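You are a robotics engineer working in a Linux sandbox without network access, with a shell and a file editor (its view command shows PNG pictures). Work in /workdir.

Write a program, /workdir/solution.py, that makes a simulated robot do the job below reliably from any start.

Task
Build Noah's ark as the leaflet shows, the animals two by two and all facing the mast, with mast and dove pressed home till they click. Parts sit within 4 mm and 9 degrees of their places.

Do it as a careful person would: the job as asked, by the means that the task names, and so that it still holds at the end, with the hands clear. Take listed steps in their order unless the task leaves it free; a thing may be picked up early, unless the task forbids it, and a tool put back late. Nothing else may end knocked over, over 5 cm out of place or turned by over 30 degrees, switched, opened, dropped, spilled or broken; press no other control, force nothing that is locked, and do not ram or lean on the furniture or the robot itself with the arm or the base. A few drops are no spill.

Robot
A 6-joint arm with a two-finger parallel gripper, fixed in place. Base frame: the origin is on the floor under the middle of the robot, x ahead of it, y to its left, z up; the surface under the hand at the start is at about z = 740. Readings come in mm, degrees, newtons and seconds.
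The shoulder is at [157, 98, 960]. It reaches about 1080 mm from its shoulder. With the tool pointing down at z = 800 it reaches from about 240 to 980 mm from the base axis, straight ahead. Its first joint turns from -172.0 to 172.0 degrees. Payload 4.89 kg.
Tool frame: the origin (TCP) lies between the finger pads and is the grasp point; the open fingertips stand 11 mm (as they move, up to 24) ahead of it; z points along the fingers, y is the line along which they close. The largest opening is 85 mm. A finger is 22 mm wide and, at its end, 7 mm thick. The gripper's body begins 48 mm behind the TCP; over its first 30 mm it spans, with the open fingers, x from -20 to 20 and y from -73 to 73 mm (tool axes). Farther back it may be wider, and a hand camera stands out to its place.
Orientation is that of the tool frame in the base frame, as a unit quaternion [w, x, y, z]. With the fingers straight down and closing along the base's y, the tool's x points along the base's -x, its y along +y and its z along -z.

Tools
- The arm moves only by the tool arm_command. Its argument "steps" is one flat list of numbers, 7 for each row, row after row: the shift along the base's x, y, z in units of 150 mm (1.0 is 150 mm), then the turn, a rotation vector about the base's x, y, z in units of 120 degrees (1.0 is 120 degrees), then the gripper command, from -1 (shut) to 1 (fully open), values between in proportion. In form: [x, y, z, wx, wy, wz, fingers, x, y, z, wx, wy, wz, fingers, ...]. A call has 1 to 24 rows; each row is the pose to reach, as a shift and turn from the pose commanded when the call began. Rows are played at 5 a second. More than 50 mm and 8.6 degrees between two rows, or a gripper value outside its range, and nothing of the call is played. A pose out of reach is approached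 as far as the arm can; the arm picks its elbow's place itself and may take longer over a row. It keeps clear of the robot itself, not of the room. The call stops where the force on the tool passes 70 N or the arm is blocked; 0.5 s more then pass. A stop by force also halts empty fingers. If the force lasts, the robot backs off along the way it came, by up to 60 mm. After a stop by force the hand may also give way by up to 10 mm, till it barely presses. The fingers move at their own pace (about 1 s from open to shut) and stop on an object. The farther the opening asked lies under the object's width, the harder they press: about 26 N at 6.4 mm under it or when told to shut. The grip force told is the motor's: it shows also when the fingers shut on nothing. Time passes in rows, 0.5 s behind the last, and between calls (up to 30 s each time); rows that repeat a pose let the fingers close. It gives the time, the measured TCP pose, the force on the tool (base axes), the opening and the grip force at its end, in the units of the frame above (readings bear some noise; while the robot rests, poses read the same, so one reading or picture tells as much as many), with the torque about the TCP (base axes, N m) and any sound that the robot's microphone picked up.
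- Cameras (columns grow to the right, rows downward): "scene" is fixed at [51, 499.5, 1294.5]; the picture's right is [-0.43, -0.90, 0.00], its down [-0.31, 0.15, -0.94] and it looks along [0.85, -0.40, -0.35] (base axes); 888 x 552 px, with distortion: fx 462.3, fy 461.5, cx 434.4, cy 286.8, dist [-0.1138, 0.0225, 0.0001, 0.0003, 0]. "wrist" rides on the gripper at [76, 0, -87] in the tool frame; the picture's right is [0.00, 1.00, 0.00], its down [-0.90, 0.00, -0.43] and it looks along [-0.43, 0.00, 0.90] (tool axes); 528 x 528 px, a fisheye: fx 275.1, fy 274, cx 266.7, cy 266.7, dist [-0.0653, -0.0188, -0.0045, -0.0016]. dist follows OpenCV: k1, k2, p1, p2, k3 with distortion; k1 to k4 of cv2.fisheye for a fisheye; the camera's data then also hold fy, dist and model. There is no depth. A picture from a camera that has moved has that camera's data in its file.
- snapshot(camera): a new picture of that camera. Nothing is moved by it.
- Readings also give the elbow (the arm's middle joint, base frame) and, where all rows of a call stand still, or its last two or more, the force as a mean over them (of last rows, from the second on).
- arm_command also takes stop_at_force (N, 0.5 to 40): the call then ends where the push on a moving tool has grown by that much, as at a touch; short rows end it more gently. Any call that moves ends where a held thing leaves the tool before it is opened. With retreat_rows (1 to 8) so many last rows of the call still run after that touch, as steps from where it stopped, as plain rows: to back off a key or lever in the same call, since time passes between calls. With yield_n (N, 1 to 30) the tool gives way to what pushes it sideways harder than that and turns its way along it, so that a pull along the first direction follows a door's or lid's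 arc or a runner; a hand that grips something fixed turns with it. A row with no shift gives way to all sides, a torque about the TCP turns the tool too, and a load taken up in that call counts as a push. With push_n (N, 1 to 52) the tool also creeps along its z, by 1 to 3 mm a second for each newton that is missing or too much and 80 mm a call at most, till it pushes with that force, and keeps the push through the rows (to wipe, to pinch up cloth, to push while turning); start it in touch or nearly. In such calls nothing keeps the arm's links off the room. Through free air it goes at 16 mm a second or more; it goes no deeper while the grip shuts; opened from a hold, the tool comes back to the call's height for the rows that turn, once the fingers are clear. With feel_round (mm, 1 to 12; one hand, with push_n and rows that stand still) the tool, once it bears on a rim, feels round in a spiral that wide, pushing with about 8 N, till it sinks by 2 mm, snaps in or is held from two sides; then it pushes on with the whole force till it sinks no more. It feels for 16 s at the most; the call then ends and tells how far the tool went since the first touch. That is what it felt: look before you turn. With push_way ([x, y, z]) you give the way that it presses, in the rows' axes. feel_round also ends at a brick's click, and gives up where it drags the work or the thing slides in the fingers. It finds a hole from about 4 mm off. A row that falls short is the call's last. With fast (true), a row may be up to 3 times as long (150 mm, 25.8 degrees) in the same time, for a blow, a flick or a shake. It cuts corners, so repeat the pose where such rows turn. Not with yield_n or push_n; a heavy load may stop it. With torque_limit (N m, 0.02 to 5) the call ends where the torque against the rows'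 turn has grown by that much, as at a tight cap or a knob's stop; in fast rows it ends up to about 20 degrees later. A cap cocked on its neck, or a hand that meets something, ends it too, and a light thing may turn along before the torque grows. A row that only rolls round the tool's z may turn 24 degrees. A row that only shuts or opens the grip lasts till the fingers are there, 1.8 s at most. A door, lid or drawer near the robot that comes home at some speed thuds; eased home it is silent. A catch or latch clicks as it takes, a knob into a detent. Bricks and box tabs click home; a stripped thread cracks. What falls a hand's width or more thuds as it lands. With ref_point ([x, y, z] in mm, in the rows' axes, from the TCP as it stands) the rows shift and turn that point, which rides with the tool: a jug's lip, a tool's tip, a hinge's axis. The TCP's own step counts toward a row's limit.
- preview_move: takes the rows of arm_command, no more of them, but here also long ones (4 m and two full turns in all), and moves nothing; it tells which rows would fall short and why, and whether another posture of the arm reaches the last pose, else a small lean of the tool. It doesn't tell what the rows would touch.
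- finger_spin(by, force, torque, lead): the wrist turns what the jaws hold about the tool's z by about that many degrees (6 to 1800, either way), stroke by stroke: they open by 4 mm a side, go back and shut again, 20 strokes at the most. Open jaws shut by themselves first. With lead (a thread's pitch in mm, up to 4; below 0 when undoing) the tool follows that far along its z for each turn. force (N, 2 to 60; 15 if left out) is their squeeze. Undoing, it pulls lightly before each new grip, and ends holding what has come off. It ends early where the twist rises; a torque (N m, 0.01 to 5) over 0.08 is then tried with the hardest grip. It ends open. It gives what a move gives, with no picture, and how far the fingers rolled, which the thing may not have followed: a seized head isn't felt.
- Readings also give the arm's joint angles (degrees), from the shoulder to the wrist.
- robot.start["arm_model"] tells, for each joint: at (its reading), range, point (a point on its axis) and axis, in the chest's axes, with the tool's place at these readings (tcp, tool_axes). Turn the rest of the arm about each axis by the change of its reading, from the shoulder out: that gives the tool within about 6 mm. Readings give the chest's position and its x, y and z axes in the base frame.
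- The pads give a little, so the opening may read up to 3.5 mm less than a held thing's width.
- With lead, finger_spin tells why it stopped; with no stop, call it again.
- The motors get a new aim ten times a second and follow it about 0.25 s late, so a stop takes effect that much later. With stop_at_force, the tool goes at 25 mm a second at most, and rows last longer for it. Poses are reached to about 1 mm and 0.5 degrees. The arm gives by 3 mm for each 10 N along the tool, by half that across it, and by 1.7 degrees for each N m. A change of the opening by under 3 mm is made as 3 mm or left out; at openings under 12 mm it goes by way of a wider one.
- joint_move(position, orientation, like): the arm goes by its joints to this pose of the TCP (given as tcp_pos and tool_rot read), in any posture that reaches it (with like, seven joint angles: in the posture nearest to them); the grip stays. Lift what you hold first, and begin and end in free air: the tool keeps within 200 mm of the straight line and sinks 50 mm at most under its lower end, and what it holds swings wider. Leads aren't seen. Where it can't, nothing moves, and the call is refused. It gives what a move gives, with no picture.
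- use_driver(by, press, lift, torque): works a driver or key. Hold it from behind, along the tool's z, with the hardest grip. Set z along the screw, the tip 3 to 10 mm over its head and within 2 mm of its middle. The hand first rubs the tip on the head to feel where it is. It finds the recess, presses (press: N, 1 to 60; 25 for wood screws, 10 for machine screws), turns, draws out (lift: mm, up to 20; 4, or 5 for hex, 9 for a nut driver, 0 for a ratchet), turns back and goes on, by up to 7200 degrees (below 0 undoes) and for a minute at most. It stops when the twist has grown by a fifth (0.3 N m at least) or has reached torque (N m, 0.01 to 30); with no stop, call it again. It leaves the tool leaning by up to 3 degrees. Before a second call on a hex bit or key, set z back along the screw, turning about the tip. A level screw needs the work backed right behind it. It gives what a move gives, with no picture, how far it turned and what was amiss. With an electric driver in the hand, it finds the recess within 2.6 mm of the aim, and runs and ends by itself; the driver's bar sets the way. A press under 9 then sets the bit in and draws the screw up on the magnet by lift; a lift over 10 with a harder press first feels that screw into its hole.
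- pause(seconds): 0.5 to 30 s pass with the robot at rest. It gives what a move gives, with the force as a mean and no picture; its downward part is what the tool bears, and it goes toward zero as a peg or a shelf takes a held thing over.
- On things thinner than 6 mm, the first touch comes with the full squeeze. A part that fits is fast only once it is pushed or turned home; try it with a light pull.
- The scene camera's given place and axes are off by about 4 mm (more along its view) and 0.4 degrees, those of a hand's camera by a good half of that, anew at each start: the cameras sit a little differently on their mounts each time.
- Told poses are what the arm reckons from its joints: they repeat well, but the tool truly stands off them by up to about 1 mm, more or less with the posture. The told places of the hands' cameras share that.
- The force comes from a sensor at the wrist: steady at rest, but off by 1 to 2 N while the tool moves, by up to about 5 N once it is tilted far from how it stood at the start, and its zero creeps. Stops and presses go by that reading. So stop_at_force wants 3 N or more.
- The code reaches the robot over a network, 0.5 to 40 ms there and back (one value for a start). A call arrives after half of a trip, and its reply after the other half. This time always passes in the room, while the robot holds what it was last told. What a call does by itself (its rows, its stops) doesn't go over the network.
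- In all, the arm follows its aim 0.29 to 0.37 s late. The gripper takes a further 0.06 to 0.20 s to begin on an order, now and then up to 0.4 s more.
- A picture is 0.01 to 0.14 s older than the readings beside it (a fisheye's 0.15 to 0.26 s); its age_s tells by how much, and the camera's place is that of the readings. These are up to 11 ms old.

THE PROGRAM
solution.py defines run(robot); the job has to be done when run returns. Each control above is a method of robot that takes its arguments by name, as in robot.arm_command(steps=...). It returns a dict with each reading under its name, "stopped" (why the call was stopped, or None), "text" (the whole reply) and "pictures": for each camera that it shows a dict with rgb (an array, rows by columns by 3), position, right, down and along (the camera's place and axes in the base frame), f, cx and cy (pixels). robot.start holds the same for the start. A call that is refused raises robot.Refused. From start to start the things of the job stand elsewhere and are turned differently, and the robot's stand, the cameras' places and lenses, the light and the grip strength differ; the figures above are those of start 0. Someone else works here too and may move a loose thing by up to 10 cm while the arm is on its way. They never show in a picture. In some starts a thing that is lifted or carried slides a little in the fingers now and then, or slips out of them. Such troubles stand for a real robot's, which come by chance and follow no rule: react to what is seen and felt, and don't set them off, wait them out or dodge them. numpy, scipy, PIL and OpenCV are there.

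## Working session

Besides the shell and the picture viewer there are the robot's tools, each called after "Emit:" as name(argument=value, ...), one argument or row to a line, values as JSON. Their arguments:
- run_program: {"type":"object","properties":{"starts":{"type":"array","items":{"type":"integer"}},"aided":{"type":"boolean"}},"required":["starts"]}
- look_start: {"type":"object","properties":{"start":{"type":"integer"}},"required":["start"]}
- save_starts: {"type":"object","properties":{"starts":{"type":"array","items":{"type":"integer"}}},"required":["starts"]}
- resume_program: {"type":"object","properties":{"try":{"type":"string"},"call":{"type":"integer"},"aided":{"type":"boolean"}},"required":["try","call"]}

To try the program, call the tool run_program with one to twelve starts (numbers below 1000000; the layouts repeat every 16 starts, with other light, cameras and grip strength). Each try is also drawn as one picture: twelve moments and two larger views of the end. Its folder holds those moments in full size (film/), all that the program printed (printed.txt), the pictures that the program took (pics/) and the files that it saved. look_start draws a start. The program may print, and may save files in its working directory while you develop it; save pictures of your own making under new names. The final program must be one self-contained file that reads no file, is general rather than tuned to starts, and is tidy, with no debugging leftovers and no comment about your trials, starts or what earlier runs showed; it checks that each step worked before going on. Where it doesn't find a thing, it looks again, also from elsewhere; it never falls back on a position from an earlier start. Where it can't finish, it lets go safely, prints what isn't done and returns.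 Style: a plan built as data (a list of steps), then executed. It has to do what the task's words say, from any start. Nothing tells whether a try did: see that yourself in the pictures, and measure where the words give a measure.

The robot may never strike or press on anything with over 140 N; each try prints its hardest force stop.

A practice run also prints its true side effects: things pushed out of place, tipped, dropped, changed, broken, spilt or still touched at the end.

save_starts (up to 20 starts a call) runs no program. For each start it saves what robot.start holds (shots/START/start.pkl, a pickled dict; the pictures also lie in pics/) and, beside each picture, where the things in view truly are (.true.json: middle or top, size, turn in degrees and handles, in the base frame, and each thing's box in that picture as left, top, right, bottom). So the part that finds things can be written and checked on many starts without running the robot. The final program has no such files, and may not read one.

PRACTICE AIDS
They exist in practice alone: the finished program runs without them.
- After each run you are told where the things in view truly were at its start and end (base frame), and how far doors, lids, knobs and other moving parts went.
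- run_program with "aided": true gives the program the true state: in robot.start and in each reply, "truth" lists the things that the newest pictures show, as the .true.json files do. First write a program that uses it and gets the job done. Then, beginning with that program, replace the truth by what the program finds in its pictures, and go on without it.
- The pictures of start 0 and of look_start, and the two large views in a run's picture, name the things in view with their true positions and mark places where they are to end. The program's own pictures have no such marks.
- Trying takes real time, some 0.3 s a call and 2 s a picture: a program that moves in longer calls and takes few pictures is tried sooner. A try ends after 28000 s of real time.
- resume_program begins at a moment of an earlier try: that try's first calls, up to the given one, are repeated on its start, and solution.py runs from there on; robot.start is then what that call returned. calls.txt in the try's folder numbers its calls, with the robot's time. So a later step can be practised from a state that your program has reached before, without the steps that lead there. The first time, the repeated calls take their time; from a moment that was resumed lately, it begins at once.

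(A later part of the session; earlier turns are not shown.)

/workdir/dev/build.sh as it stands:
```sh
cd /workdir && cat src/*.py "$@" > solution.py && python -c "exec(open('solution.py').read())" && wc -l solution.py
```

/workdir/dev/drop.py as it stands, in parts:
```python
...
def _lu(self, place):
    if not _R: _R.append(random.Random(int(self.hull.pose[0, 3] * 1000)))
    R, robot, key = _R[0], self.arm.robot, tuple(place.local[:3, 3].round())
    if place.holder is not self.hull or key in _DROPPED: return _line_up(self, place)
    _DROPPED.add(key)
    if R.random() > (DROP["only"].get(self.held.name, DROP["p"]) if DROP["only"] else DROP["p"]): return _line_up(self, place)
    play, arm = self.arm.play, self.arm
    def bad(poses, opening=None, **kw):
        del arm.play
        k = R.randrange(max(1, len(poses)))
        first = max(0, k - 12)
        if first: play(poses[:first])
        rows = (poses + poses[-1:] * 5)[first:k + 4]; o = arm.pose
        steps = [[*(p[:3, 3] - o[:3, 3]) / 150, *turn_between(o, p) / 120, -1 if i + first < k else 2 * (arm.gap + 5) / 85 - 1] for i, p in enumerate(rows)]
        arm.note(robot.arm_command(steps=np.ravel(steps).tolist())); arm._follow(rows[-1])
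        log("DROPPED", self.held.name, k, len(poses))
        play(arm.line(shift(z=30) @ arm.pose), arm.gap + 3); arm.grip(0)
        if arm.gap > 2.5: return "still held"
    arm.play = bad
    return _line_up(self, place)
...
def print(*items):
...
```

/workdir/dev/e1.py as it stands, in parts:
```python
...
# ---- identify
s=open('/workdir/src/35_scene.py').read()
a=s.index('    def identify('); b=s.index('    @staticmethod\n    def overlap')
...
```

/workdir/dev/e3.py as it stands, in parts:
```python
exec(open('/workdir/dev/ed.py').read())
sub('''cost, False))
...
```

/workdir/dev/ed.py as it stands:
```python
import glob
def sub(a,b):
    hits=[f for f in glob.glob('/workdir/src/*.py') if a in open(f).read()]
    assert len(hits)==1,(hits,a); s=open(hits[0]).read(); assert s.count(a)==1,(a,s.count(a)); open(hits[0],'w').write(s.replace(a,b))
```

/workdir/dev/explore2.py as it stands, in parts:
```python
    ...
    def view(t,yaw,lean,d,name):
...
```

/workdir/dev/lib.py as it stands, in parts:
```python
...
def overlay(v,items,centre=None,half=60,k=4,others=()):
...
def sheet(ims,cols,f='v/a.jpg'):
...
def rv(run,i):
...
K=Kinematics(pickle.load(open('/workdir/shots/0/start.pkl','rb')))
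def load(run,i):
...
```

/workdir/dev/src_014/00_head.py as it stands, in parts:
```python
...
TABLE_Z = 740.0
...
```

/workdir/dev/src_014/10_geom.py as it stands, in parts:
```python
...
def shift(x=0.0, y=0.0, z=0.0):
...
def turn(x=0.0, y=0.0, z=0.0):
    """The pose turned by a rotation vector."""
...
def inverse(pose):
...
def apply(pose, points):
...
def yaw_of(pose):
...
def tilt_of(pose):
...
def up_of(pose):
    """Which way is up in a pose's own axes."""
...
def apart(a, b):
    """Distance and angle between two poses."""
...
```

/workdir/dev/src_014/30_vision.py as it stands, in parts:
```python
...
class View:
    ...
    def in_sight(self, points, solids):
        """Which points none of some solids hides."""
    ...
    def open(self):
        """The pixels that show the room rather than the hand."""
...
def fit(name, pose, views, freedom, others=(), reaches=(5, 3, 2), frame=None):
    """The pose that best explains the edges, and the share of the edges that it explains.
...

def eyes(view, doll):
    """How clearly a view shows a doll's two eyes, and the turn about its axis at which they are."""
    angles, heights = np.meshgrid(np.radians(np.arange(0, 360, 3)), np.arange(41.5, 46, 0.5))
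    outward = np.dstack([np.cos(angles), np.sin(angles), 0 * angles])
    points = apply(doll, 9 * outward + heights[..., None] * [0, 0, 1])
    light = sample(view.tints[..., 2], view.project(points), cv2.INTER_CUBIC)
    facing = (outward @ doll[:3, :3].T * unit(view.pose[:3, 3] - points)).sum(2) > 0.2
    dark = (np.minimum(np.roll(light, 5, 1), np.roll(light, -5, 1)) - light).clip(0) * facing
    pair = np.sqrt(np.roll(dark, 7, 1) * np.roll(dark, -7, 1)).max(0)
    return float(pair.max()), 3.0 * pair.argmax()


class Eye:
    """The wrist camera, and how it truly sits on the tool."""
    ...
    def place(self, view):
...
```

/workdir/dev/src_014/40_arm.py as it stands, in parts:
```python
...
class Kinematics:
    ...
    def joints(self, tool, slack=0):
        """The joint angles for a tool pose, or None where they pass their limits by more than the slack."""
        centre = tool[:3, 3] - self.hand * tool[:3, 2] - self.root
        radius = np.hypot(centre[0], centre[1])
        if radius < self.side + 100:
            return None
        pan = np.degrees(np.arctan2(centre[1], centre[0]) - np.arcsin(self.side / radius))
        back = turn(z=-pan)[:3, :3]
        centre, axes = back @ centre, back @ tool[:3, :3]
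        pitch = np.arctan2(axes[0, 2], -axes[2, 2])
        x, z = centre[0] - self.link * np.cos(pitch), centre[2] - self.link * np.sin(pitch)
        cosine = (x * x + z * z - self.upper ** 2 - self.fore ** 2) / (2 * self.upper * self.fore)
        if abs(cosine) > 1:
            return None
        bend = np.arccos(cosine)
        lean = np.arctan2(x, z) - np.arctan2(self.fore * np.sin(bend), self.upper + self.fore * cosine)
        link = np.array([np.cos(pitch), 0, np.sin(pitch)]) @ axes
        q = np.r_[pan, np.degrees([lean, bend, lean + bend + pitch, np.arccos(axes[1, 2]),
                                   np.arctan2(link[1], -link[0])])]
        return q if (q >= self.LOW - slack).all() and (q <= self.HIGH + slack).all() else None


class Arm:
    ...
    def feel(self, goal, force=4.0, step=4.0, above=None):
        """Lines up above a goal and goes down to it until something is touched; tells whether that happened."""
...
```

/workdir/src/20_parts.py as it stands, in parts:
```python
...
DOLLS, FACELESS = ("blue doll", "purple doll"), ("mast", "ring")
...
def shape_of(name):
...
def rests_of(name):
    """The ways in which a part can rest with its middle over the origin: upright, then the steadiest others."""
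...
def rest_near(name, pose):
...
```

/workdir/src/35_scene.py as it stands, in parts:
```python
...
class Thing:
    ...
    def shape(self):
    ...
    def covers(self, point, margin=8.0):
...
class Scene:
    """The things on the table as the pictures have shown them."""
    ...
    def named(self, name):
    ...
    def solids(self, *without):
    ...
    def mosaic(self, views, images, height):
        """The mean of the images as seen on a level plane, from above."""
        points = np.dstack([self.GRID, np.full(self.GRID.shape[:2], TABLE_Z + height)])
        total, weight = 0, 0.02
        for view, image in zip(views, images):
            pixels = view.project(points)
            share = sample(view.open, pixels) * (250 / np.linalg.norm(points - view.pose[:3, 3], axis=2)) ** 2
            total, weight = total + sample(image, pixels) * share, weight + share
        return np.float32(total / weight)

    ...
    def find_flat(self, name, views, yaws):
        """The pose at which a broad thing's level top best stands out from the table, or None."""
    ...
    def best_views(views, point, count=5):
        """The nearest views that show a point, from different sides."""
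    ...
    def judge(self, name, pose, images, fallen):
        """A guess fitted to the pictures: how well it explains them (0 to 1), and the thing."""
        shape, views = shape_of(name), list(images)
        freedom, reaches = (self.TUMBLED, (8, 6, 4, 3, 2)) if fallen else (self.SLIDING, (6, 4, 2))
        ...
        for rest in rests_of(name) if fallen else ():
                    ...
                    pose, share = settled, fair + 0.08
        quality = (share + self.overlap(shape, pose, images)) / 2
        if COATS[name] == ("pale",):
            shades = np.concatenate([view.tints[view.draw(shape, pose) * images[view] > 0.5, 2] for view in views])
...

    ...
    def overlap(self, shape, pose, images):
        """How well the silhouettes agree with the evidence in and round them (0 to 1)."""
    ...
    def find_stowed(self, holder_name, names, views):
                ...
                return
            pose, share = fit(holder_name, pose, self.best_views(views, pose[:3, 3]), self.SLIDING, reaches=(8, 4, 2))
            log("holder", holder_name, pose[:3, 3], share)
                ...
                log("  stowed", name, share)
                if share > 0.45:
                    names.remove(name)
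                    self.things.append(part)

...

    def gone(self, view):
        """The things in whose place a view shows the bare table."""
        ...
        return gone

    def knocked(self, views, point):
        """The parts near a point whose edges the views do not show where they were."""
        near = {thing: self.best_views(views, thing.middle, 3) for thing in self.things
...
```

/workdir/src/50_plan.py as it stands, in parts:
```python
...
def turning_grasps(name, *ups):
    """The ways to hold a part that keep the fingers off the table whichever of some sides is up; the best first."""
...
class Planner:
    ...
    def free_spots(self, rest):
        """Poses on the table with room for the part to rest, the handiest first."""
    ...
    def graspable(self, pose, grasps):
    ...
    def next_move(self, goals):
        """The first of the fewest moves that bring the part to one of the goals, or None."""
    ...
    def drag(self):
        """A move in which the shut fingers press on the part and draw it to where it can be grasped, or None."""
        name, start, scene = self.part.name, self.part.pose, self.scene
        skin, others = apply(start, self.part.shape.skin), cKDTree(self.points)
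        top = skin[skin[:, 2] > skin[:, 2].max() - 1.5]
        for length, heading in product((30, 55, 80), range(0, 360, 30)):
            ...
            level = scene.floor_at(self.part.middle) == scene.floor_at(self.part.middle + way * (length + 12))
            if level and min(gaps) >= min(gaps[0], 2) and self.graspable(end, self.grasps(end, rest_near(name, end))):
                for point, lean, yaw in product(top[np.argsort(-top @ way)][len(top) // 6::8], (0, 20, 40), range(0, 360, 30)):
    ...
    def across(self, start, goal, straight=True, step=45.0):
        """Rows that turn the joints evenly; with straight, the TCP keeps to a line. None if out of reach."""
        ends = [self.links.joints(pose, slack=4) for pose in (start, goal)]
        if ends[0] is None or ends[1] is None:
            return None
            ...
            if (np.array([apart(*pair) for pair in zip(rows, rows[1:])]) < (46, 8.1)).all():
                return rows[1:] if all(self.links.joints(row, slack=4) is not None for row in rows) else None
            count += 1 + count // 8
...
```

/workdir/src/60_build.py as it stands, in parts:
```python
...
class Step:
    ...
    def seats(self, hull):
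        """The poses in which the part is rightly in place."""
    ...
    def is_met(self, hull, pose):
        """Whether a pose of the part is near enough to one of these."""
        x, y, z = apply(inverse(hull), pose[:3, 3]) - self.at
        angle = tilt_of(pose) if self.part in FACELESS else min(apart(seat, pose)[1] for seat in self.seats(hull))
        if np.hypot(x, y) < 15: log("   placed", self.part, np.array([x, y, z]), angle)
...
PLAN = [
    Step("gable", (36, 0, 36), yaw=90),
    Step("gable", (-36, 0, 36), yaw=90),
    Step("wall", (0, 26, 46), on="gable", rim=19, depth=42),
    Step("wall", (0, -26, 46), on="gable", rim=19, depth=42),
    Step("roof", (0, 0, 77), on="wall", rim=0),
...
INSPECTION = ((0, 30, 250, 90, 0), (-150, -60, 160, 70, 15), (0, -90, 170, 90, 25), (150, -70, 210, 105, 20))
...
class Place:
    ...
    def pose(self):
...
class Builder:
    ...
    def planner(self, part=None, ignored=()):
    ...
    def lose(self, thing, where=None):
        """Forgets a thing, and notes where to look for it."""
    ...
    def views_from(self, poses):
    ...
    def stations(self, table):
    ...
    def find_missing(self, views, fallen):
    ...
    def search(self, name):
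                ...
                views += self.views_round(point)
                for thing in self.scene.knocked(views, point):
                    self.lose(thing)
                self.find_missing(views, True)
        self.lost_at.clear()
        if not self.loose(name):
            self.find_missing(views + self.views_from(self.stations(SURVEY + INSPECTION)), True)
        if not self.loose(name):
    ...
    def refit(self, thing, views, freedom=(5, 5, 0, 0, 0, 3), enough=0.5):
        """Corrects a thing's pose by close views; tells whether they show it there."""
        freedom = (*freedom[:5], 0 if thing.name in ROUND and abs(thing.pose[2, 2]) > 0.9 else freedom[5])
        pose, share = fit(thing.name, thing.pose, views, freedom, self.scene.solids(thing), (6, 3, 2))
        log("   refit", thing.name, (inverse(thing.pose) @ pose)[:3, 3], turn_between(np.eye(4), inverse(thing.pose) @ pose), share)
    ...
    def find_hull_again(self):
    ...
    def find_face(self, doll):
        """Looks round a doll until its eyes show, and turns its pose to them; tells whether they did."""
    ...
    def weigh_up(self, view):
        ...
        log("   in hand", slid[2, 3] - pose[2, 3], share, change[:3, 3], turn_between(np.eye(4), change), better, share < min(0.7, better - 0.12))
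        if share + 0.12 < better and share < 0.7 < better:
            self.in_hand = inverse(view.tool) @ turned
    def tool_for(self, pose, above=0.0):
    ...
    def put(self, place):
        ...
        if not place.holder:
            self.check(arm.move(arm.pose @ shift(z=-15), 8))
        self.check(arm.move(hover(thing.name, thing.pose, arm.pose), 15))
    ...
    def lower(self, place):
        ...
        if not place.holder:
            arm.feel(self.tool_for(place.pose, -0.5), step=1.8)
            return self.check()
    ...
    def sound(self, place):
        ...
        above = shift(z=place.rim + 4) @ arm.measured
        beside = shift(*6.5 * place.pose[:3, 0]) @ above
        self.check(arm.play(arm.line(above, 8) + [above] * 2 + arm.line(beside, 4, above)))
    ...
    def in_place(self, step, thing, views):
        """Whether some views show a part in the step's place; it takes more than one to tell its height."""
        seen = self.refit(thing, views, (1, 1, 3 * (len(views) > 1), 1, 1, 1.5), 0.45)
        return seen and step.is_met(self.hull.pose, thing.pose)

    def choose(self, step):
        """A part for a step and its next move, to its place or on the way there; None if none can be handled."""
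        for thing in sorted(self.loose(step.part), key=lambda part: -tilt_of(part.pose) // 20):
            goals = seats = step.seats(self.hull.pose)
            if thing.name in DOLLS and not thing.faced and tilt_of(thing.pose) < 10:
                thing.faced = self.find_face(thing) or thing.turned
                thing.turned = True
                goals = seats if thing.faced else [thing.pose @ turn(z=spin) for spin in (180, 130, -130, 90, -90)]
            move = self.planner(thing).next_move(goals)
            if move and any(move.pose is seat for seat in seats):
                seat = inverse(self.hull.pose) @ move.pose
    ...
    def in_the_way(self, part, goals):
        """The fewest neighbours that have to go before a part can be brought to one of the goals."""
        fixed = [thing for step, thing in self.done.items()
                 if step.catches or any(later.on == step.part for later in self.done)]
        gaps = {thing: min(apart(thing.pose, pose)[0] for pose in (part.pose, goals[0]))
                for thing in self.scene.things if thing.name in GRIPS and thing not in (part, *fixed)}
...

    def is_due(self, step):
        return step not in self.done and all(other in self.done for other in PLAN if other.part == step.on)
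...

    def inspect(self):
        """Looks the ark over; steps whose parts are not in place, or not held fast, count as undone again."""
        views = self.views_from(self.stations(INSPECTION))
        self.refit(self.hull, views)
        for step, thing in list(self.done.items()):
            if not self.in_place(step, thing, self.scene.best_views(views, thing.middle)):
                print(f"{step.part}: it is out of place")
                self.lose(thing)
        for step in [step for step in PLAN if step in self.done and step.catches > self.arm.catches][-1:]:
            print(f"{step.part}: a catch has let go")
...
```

```bash
cd /workdir && f() { sed -n "/^#$2 /,/^#$3 /p" runs/$1/log.txt | grep -v "pushed\|refit hull" | cut -c1-130; echo; }; f 016_start40 20 27; f 016_start40 239 246
```

```text
#20    refit gable [-0.44, -0.0, 1.0] [0.0, -0.14, 0.0] 0.77
   grip 76.0 76 [0.03, 0.0, 0.17] [0.34, -0.15, 0.06]
#21    in hand -0.57 0.85 [0.36, -0.02, -0.54] [-0.1, 0.02, 0.18] 0.84 False
gable t 179.7 grasp [-0.0, 0.0, 60.44] 6 0.0 [793.44, -100.61, 775.96] [-0.0, 0.0, 1.0] True
#22    refit rack [0.05, -0.19, 0.0] [-0.0, 0.0, 0.05] 0.91
   grip 6.0 6 [0.41, 0.36, 0.06] [0.01, -0.47, -0.71]
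#23    in hand -15.07 0.85 [1.96, -0.03, -10.75] [0.05, -2.25, -0.03] 0.92 False
   feel 0 0 True [0.0, -0.3, -1.4] [0.36, 0.33, 25.41]
   ease [0.54, -0.15, 2.91] [1.0, 0.12, 17.51] [-0.29, -0.14, 0.29]
   ease [0.45, 0.09, 2.41] [2.43, -0.31, 16.93] [-0.52, -1.51, -0.05]
   sounded 14.43
#24    in hand -8.5 0.75 [3.1, 0.05, 1.87] [-0.0, -1.85, -0.07] 0.76 False
   feel 0 0 True [0.6, -0.1, 0.1] [0.24, -0.43, 13.68]
   ease [0.55, 0.25, 2.39] [1.6, -0.42, 5.98] [-0.4, -0.25, -0.18]
   ease [0.18, 0.12, 2.46] [2.89, -0.71, 5.3] [-0.87, -1.17, -0.18]
   sounded 1.09
#25    in hand -7.29 0.8 [3.12, 0.08, 3.31] [-0.04, -3.02, -0.09] 0.79 False
   feel 1.5 0 True [0.1, 0.0, 0.5] [-1.56, 0.26, 13.19]
   ease [0.75, 0.13, 2.16] [-0.86, 0.36, 11.41] [-0.06, 1.01, 0.03]
   ease [0.52, 0.29, 1.95] [-0.85, 1.37, 10.42] [1.09, 0.77, -0.43]
   sounded -1.17
#26    in hand -10.24 0.78 [5.12, 0.11, -0.82] [0.09, -0.33, 0.0] 0.89 False
   feel -1.5 0 True [0.4, -0.6, 0.9] [2.25, 0.38, 12.07]
   ease [0.27, 0.02, 2.48] [2.13, 0.1, 10.22] [-0.4, 1.7, -0.05]
   ease [0.02, 0.08, 2.34] [2.95, 0.4, 8.77] [-0.4, 2.38, 0.07]
   ease [-0.08, -0.35, 2.2] [3.76, 0.47, 7.22] [-0.51, 3.07, -0.28]
   ease [0.14, -0.66, 2.35] [4.32, 0.58, 5.75] [-0.51, 3.42, -0.28]
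   ease [0.57, -0.02, 2.44] [3.77, 0.42, 5.76] [-0.39, 3.53, -0.28]
   sounded -4.34
#27    in hand -12.62 0.77 [4.22, 0.13, -2.79] [0.01, -3.98, -0.05] 0.91 False

#239 #240 #241   stowed gable 0.17
  stowed gable 0.21
  stowed rainbow 0.46
rainbow t 2859.3 grasp [-0.0, 0.0, 124.47] 8 0.0 [853.58, -65.56, 775.85] [-0.0, -0.0, 1.0] True
#242    refit rack [-0.1, -0.77, 0.0] [-0.0, 0.0, -0.04] 0.98
   grip 8.0 8 [-0.47, -0.68, 0.85] [0.22, 0.29, -0.52]
#243    in hand 0.24 0.66 [6.95, -0.3, 11.25] [-0.21, 0.74, -1.31] 0.29 False
   feel 0 0 True [-0.7, -0.3, 1.5] [-0.89, 0.66, 7.7]
   ease [-0.46, -0.25, 2.05] [-1.43, -0.54, 7.31] [0.75, 0.34, -0.13]
   sounded -1.69
#244    in hand -0.79 0.77 [1.89, -0.47, 16.09] [-0.22, -19.47, -1.05] 0.54 False
   feel 0 0 True [-0.4, -0.3, 0.5] [-0.25, -0.5, 9.49]
   ease [-0.17, -0.63, 1.88] [-1.47, -0.79, 9.02] [1.08, 0.51, -0.13]
   sounded -0.39
#245    in hand -1.34 0.77 [3.1, -0.65, 9.55] [-0.28, -27.75, -1.04] 0.58 False
   feel 1.5 0 True [-0.4, 0.0, 0.9] [-1.46, -0.15, 9.67]
   ease [-0.17, -0.3, 1.99] [-2.54, -0.34, 9.28] [0.59, 0.35, -0.14]
   sounded 0.19
#246    in hand 2.39 0.73 [-2.19, -0.3, 11.79] [-0.45, -28.31, -1.06] 0.39 False
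```

```bash
cd /workdir && sed -n 346,351p runs/016_start35/log.txt | cut -c1-150; grep -h "stowed" runs/015*/log.txt | sed 's/.*stowed//' | awk '{print $1, int($2*10)/10}' | sort | uniq -c | tr '\n' ';' | tr -s ' '; cat > /tmp/a.py <<'E'
exec(open('/workdir/dev/lib.py').read())
run='016_start35'; n=len(glob.glob(f'runs/{run}/v*.pkl'))
vs=[rv(run,k) for k in range(n-4,n)]; sc=load(run,n-1); hull=sc.things[0]
for t in sc.named('giraffe'):
    b=sc.best_views(vs,t.middle)
    for fr,re in (((1,1,3,1,1,1.5),(6,3,2)),((3,3,3,6,6,6),(6,3,2)),((3,3,3,6,6,6),(8,6,4,3,2)),((3,3,3,6,6,6),(14,10,8,6,4,3,2))):
        p,s=fit(t.name,t.pose,b,fr,sc.solids(t),re); print(len(b),round(s,2),(inverse(t.pose)@p)[:3,3],np.round(apart(p,t.pose),1))
sheet([overlay(v,[(t.name,t.pose) for t in sc.named('giraffe')],half=80,k=2) for v in vs],4)
E
timeout 400 python /tmp/a.py | head -50
```

```text
   refit roof [0.38, 0.59, 0.39] [0.23, -0.26, 0.15] 0.9
   placed roof [0.13, 0.1, 0.38] 0.38
   refit giraffe [1.47, 2.27, -1.11] [0.47, -0.93, -0.8] 0.53
   placed giraffe [-0.41, 2.41, -1.04] 1.46
   refit giraffe [0.82, -0.53, 1.25] [-0.48, -1.4, -0.66] 0.78
   placed giraffe [-0.85, -0.39, 1.32] 1.11
 2 gable 0.4; 2 gable 0.7; 20 gable 0.8; 12 mast 0.9; 1 rainbow 0.6; 2 rainbow 0.8; 9 rainbow 0.9; 1 wall 0.4; 1 wall 0.5; 7 wall 0.8; 15 wall 0.9;3 0.53 [ 0.87  1.94 -1.29] [2.5 1.1]
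3 0.51 [ 1.13  2.2  -1.4 ] [2.8 1.5]
3 0.52 [ 1.7   3.   -0.31] [3.5 1.9]
3 0.85 [ 1.08 -0.71  2.18] [ 2.5 10.9]
4 0.79 [ 0.51 -0.38  1.24] [1.4 1.6]
4 0.79 [ 0.54 -0.43  1.24] [1.4 1.7]
4 0.79 [ 0.53 -0.42  1.24] [1.4 1.7]
4 0.79 [ 0.53 -0.44  1.24] [1.4 1.7]
```

View /workdir/v/a.jpg

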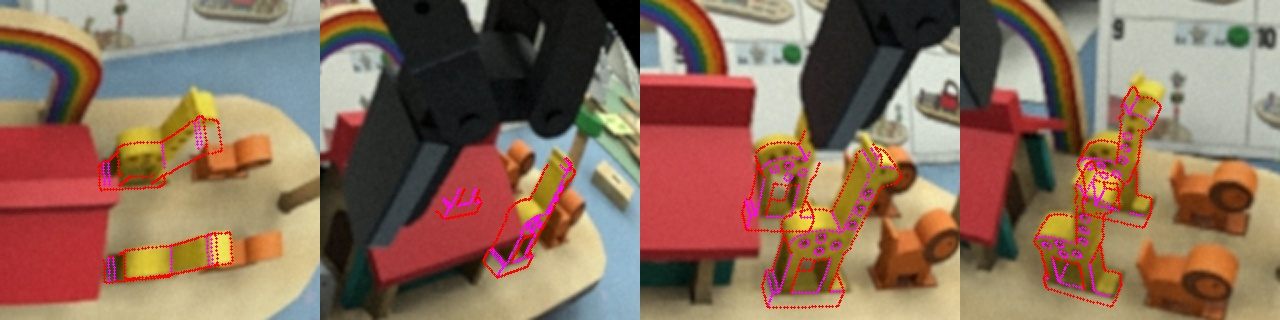

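```bash
cd /workdir && grep -B2 "stowed gable 0.4" runs/015*/log.txt | cut -c1-130 | head; grep -h "refit rack" runs/015*/log.txt | sed 's/.*refit rack//' | awk '{print $NF}' | sort | head -3 | tr '\n' ' '; grep -m1 "refit rack" runs/015*/log.txt | cut -c10-100; grep "holder rack" runs/015*/log.txt | awk '{print $NF}' | tr '\n' ' '; grep -h "flat rack" runs/01[56]*/log.txt | awk '{print $NF}' | tr '\n' ' '; tail -3 runs/016_start39/calls.txt | cut -c1-300
```

```text
runs/015_start33/log.txt-flat rack 0.74
runs/015_start33/log.txt-holder rack [488.86, 461.68, 740.08] 0.54
runs/015_start33/log.txt:  stowed gable 0.47
runs/015_start33/log.txt-  stowed wall 0.57
runs/015_start33/log.txt:  stowed gable 0.49
0.51 0.77 0.8 start23/log.txt:#16    refit rack [1.42, 0.7, 0.0] [0.0, 0.0, -0.02] 0.9
start24/log.txt:#16    refit rack [1.45, -0.21, 0.0] [0.0, 0.0, -0.07] 0.77
start25/log.txt:#16    refit rack [1.02, 0.38, 0.0] [0.0, 0.0, -0.12] 0.89
start26/log.txt:#16    refit rack [0.94, 0.58, 0.0] [0.0, 0.0, 0.18] 0.87
start27/log.txt:#16    refit rack [1.1, 0.55, 0.0] [0.0, 0.0, 0.1] 0.89
start28/log.txt:#16    refit rack [0.94, 1.17, 0.0] [0.0, 0.0, 0.17] 0.91
start29/log.txt:#16    refit rack [1.29, 0.5, 0.0] [0.0, 0.0, 0.01] 0.86
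start30/log.txt:#16    refit rack [1.13, 0.56, 0.0] [0.0, 0.0, -0.02] 0.89
start31/log.txt:#16    refit rack [1.54, 0.61, 0.0] [0.0, 0.0, -0.03] 0.9
start32/log.txt:#16    refit rack [1.35, 0.05, 0.0] [0.0, 0.0, 0.13] 0.89
start33/log.txt:#16    refit rack [0.51, 1.3, 0.0] [0.0, -0.0, -0.14] 0.51
start34/log.txt:#16    refit rack [1.74, 0.24, 0.0] [0.0, 0.0, -0.0] 0.89
0.79 0.8 0.79 0.75 0.8 0.77 0.78 0.8 0.75 0.75 0.54 0.71 0.8 0.81 0.75 0.73 0.81 0.78 0.81 0.81 0.81 0.79 0.74 0.81 0.78 0.82 0.77 0.81 0.81 0.81 204 391.6 s arm_command
205 393.0 s arm_command
206 394.3 s arm_command
```

```bash
cd /workdir && sed -n '/^#16 /,/^#20 /p' runs/015_start33/log.txt | cut -c1-130; cat > /tmp/a.py <<'E'
exec(open('/workdir/dev/lib.py').read())
run='015_start33'
vs=[rv(run,k) for k in range(16)]; sc=load(run,16); rack=sc.named('rack')[0]
eye=Eye(); eye.__dict__.update(rv(run,16).d['eye']); [eye.place(v) for v in vs]
sc.things=[t for t in sc.things if t.name in('hull','board')]
p0=sc.find_flat('rack',vs,range(0,180,4)); b=sc.best_views(vs,p0[:3,3]); print(p0[:3,3],yaw_of(p0))
for re in ((8,4,2),(14,10,8,6,4,3,2)):
    p,s=fit('rack',p0,b,Scene.SLIDING,(),re); print(p[:3,3],s)
sheet([overlay(v,[('rack',rack.pose)],half=160,k=1) for v in b[:4]],4)
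run='016_start39'; n=len(glob.glob(f'runs/{run}/v*.pkl')); v=rv(run,n-1); print(v.tool, K.joints(v.tool))
for dz in (0,50,100,150,200): print(dz,K.joints(shift(z=dz)@v.tool,4))
E
timeout 400 python /tmp/a.py | head -50
```

```text
#16    refit rack [0.51, 1.3, 0.0] [0.0, -0.0, -0.14] 0.51
   grip 6.0 6 [0.5, 0.06, 0.64] [-0.31, 0.26, -0.12]
#17    in hand -2.38 0.75 [-0.74, -0.29, -2.34] [0.04, -2.01, -0.01] 0.75 False
   refit hull [-0.09, 0.02, -0.0] [0.0, -0.0, -0.02] 0.9
   feel 0 0 True [0.7, -0.7, 0.6] [-0.41, -0.38, 13.3]
   pushed 8 [0.4, 0.7, 7.0] [793.3, 164.6, 842.8] None
   pushed 1.5 [0.0, -0.1, 1.2] [792.8, 164.2, 843.2] None
   ease [0.57, 0.09, 2.32] [-1.04, 0.38, 6.91] [0.29, -0.2, 0.05]
   pushed 8 [-0.8, -0.3, 7.9] [793.5, 164.6, 842.5] None
   pushed 1.5 [0.8, -0.1, 2.4] [793.0, 164.7, 842.6] None
   ease [1.03, 0.05, 2.21] [-0.63, 0.33, 6.31] [0.08, -0.29, 0.05]
   sounded 5.91
#18    in hand 1.87 0.81 [-1.6, -0.23, 2.28] [0.09, -1.88, -0.01] 0.82 False
   refit hull [0.12, -0.01, 0.0] [-0.0, 0.0, 0.06] 0.93
   feel 0 0 True [0.5, -0.2, 0.8] [-0.68, 0.27, 0.4]
#19    refit gable [0.83, 0.08, -0.0] [-0.24, 0.32, 0.36] 0.83
   placed gable [-0.08, 0.83, -0.0] 0.54
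gable t 138.4 grasp [-0.0, 0.0, 60.44] 6 0.0 [739.6, 212.11, 776.02] [0.0, 0.0, 1.0] True
#20    refit rack [0.59, 1.93, 0.0] [-0.0, 0.0, -0.24] 0.9
flat rack 0.75
[490. 460. 740.] 140.0
[488.86 461.68 740.08] 0.5435233160621762
[495.02 468.32 740.1 ] 0.7120890774125133
[[   0.59   -0.76    0.27 1011.56]
 [  -0.69   -0.64   -0.32  -13.14]
 [   0.42    0.01   -0.91  843.3 ]
 [   0.      0.      0.      1.  ]] [  -4.46   69.87   30.99  118.64  107.6  -137.4 ]
0 [  -4.46   69.87   30.99  118.64  107.6  -137.4 ]
50 [  -4.46   67.92   27.56  113.26  107.6  -137.4 ]
100 [  -4.46   67.31   21.45  106.55  107.6  -137.4 ]
150 [  -4.46   70.27    8.13   96.18  107.6  -137.4 ]
200 None
```

View /workdir/v/a.jpg

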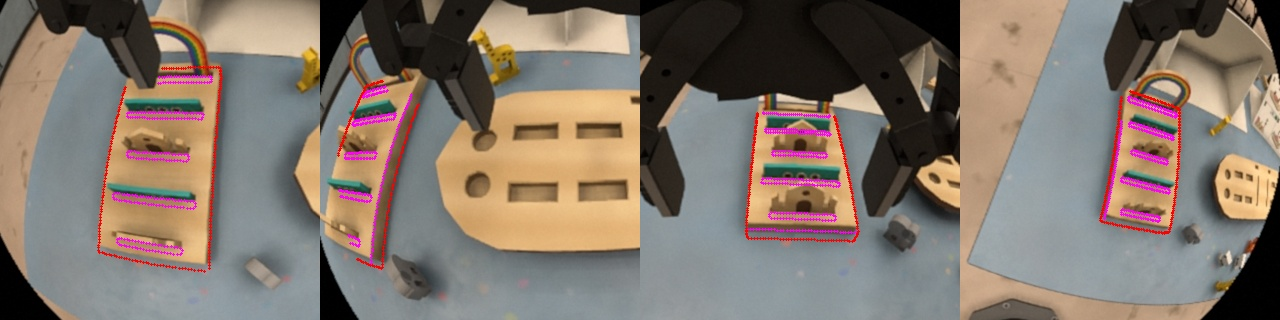

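```bash
cd /workdir && cat > /tmp/e.py <<'E'
exec(open('/workdir/dev/ed.py').read())
sub('''def eyes(view, doll):''','''def fit_surely(name, pose, views, freedom, others=()):
    """As fit, with a wider search after a poor result."""
    first = fit(name, pose, views, freedom, others, (6, 3, 2))
    if first[1] > 0.75:
        return first
    second = fit(name, pose, views, np.multiply(freedom, 2), others, (14, 10, 8, 6, 4, 3, 2))
    return second if second[1] > first[1] + 0.06 else first


def eyes(view, doll):''')
sub('''fit(holder_name, pose, self.best_views(views, pose[:3, 3]), self.SLIDING, reaches=(8, 4, 2))''',
    '''fit_surely(holder_name, pose, self.best_views(views, pose[:3, 3]), self.SLIDING)''')
sub('''fit(thing.name, thing.pose, views, freedom, self.scene.solids(thing), (6, 3, 2))''','''fit_surely(thing.name, thing.pose, views, freedom, self.scene.solids(thing))''')
sub('''                if share > 0.45:
                    names''','''                if share > 0.58:
                    names''')
s=open('/workdir/src/35_scene.py').read(); open('/workdir/src/35_scene.py','w').write(s[:s.index('\n    def knocked')]+'\n\n')
sub('''                for thing in self.scene.knocked(views, point):
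                    self.lose(thing)
''','''                if self.hull.covers(point, 130):
                    self.review(views, point)
''')
sub('''        total, weight = 0, 0.02
''','''        total, weight = np.zeros(self.GRID.shape[:2]), 0.02
''')
sub('''        quality = (share + self.overlap(shape, pose, images)) / 2
''','''        sunk = apply(pose, shape.corners)[:, 2].min() < TABLE_Z - 7
        quality = 0.0 if sunk else (share + self.overlap(shape, pose, images)) / 2
''')
sub('''        if abs(cosine) > 1:
            return None
        bend = np.arccos(cosine)
        lean = np.arctan2(x, z) - np.arctan2(self.fore * np.sin(bend), self.upper + self.fore * cosine)''','''        bend = np.arccos(np.clip(cosine, -1, 1))
        lean = np.arctan2(x, z) - np.arctan2(self.fore * np.sin(bend), self.upper + self.fore * np.cos(bend))''')
sub('''        ends = [self.links.joints(pose, slack=4) for pose in (start, goal)]
''','''        slack = 30 if self.links.joints(start, slack=3) is None else 4
        ends = [self.links.joints(start, slack), self.links.joints(goal, slack=3)]
''')
sub('''if all(self.links.joints(row, slack=4) is not None for row in rows)''','''if all(self.links.joints(row, slack) is not None for row in rows)''')
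sub('''        if share + 0.12 < better and share < 0.7 < better:''','''        if better > 0.7 and (share < min(0.7, better - 0.12) or not self.grasp.exact):''')
sub('''arm.move(arm.pose @ shift(z=-15), 8)''','''arm.move(arm.pose @ shift(z=-34), 7)''')
sub('''arm.feel(self.tool_for(place.pose, -0.5), step=1.8)''','''arm.feel(self.tool_for(place.pose, -0.7), step=1.8)''')
sub('''        beside = shift(*6.5 * place.pose[:3, 0]) @ above''','''        beside = shift(*6.5 * place.holder.pose[:3, 0 if place.holder is self.hull else 1]) @ above''')
sub('''        seen = self.refit(thing, views, (1, 1, 3 * (len(views) > 1), 1, 1, 1.5), 0.45)''',
    '''        seen = self.refit(thing, views, (2, 2, 3, 3, 3, 3) if len(views) > 1 else (1, 1, 0, 1, 1, 1.5), 0.45)''')
sub('''        x, y, z = apply(inverse(hull), pose[:3, 3]) - self.at
''','''        half_up = shape_of(self.part).middle * Z
        x, y, z = apply(inverse(hull) @ pose, half_up) - half_up - self.at
''')
sub('''            goals = seats = step.seats(self.hull.pose)
            if thing.name in DOLLS and not thing.faced and tilt_of(thing.pose) < 10:
                thing.faced = self.find_face(thing) or thing.turned
                thing.turned = True
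                goals = seats if thing.faced else [thing.pose @ turn(z=spin) for spin in (180, 130, -130, 90, -90)]
            move = self.planner(thing).next_move(goals)
''','''            seats = step.seats(self.hull.pose)
            goals = self.detour(thing) or seats
            move = self.planner(thing).next_move(goals)
''')
sub('''    def choose(self, step):''','''    def detour(self, thing):
        """Looks for a doll's face, and gives poses to stand it in for a better look while that is not known."""
        if thing.name not in DOLLS or thing.faced:
            return []
        if tilt_of(thing.pose) > 3 or thing.pose[2, 3] > TABLE_Z + 3:
            return self.planner(thing).free_spots(rests_of(thing.name)[0])
        thing.faced, thing.turned = self.find_face(thing) or thing.turned, True
        return [] if thing.faced else [thing.pose @ turn(z=spin) for spin in (180, 130, -130, 90, -90)]

    def choose(self, step):''')
sub('''        fixed = [thing for step, thing in self.done.items()
                 if step.catches or any(later.on == step.part for later in self.done)]
''','''        fixed = [thing for step, thing in self.done.items() if step.catches or self.is_built_on(step)]
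''')
sub('''    def is_due(self, step):''','''    def is_built_on(self, step):
        return any(later.on == step.part for later in self.done)

    def is_due(self, step):''')
sub('''        name, start, scene = self.part.name, self.part.pose, self.scene
        skin, others = apply(start, self.part.shape.skin), cKDTree(self.points)
''','''        start, scene = self.part.pose, self.scene
        grasps = turning_grasps(self.part.name, up_of(start))
        if self.graspable(start, grasps):
            return None
        skin, others = apply(start, self.part.shape.skin), cKDTree(self.points)
''')
sub('''self.graspable(end, self.grasps(end, rest_near(name, end))):''','''self.graspable(end, grasps[:len(grasps) // 3]):''')
sub('''        views = self.views_from(self.stations(INSPECTION))
        self.refit(self.hull, views)
        for step, thing in list(self.done.items()):
            if not self.in_place(step, thing, self.scene.best_views(views, thing.middle)):
                print(f"{step.part}: it is out of place")
                self.lose(thing)
''','''        self.review(self.views_from(self.stations(INSPECTION)))
''')
sub('''    def inspect(self):''','''    def review(self, views, point=None):
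        """Forgets the placed parts, all or those near a point, that some views show out of place."""
        if not self.refit(self.hull, views):
            self.find_hull_again()
        for step in reversed(PLAN):
            thing = self.done.get(step)
            if thing and not self.is_built_on(step) and (point is None or thing.covers(point, 110)):
                if not self.in_place(step, thing, self.scene.best_views(views, thing.middle)):
                    print(f"{step.part}: it is out of place")
                    self.lose(thing)

    def inspect(self):''')
E
python /tmp/e.py; sed -n '/def routes/,/def move_away/p' src/50_plan.py | head -5
```

```text
    def routes(self, start, goals, count):
        """The first moves of ways to get from a pose to a goal in so many moves, each with the cost of all."""
        if count == 1:
            yield from filter(None, [self.best(start, goals, self.grasps(start))])
        for rest in chain(*ways_up(self.part.name)[:count - 1]):
```

```bash
cd /workdir && cat > /tmp/e.py <<'E'
exec(open('/workdir/dev/ed.py').read())
sub('''        if thing.name not in DOLLS or thing.faced:''','''        if thing.name not in DOLLS or thing.faced or tilt_of(thing.pose) > 30:''')
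sub('''                if self.hull.covers(point, 130):
                    self.review(views, point)
                self.find_missing(views, True)
''','''                self.find_missing(views, True)
                if self.hull.covers(point, 130):
                    self.review(views, point)
''')
sub('''        for step in reversed(PLAN):
            thing = self.done.get(step)
            if thing and not self.is_built_on(step) and (point is None or thing.covers(point, 110)):
                if not self.in_place(step, thing, self.scene.best_views(views, thing.middle)):
                    print(f"{step.part}: it is out of place")
                    self.lose(thing)
''','''        for step, thing in [pair for pair in self.done.items() if not self.is_built_on(pair[0])]:
            close = self.scene.best_views(views, thing.middle) if point is None or thing.covers(point, 110) else []
            if any(self.scene.shows(view, thing) for view in close) and not self.in_place(step, thing, close):
                print(f"{step.part}: it is out of place")
                self.lose(thing)
''')
sub('''    def gone(self, view):''','''    def shows(self, view, thing):
        """Whether the other things leave most of a thing in sight."""
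        return view.in_sight(apply(thing.pose, thing.shape.skin[::9]), self.solids(thing)).mean() > 0.5

    def gone(self, view):''')
E
python /tmp/e.py; sed -i 's/play(arm.line(shift(z=30) @ arm.pose), arm.gap + 3); arm.grip(0)/play([arm.pose] * 3, arm.gap + 3); play(arm.line(arm.pose @ shift(z=-30))); arm.grip(0)/' dev/drop.py; sed -i 's/random.Random(int(self.hull.pose\[0, 3\] \* 1000))/random.Random(int(self.eye.mount[0, 3] * 1000))/' dev/drop.py; sh dev/build.sh dev/tail.py dev/drop.py
```

```text
2059 solution.py
```

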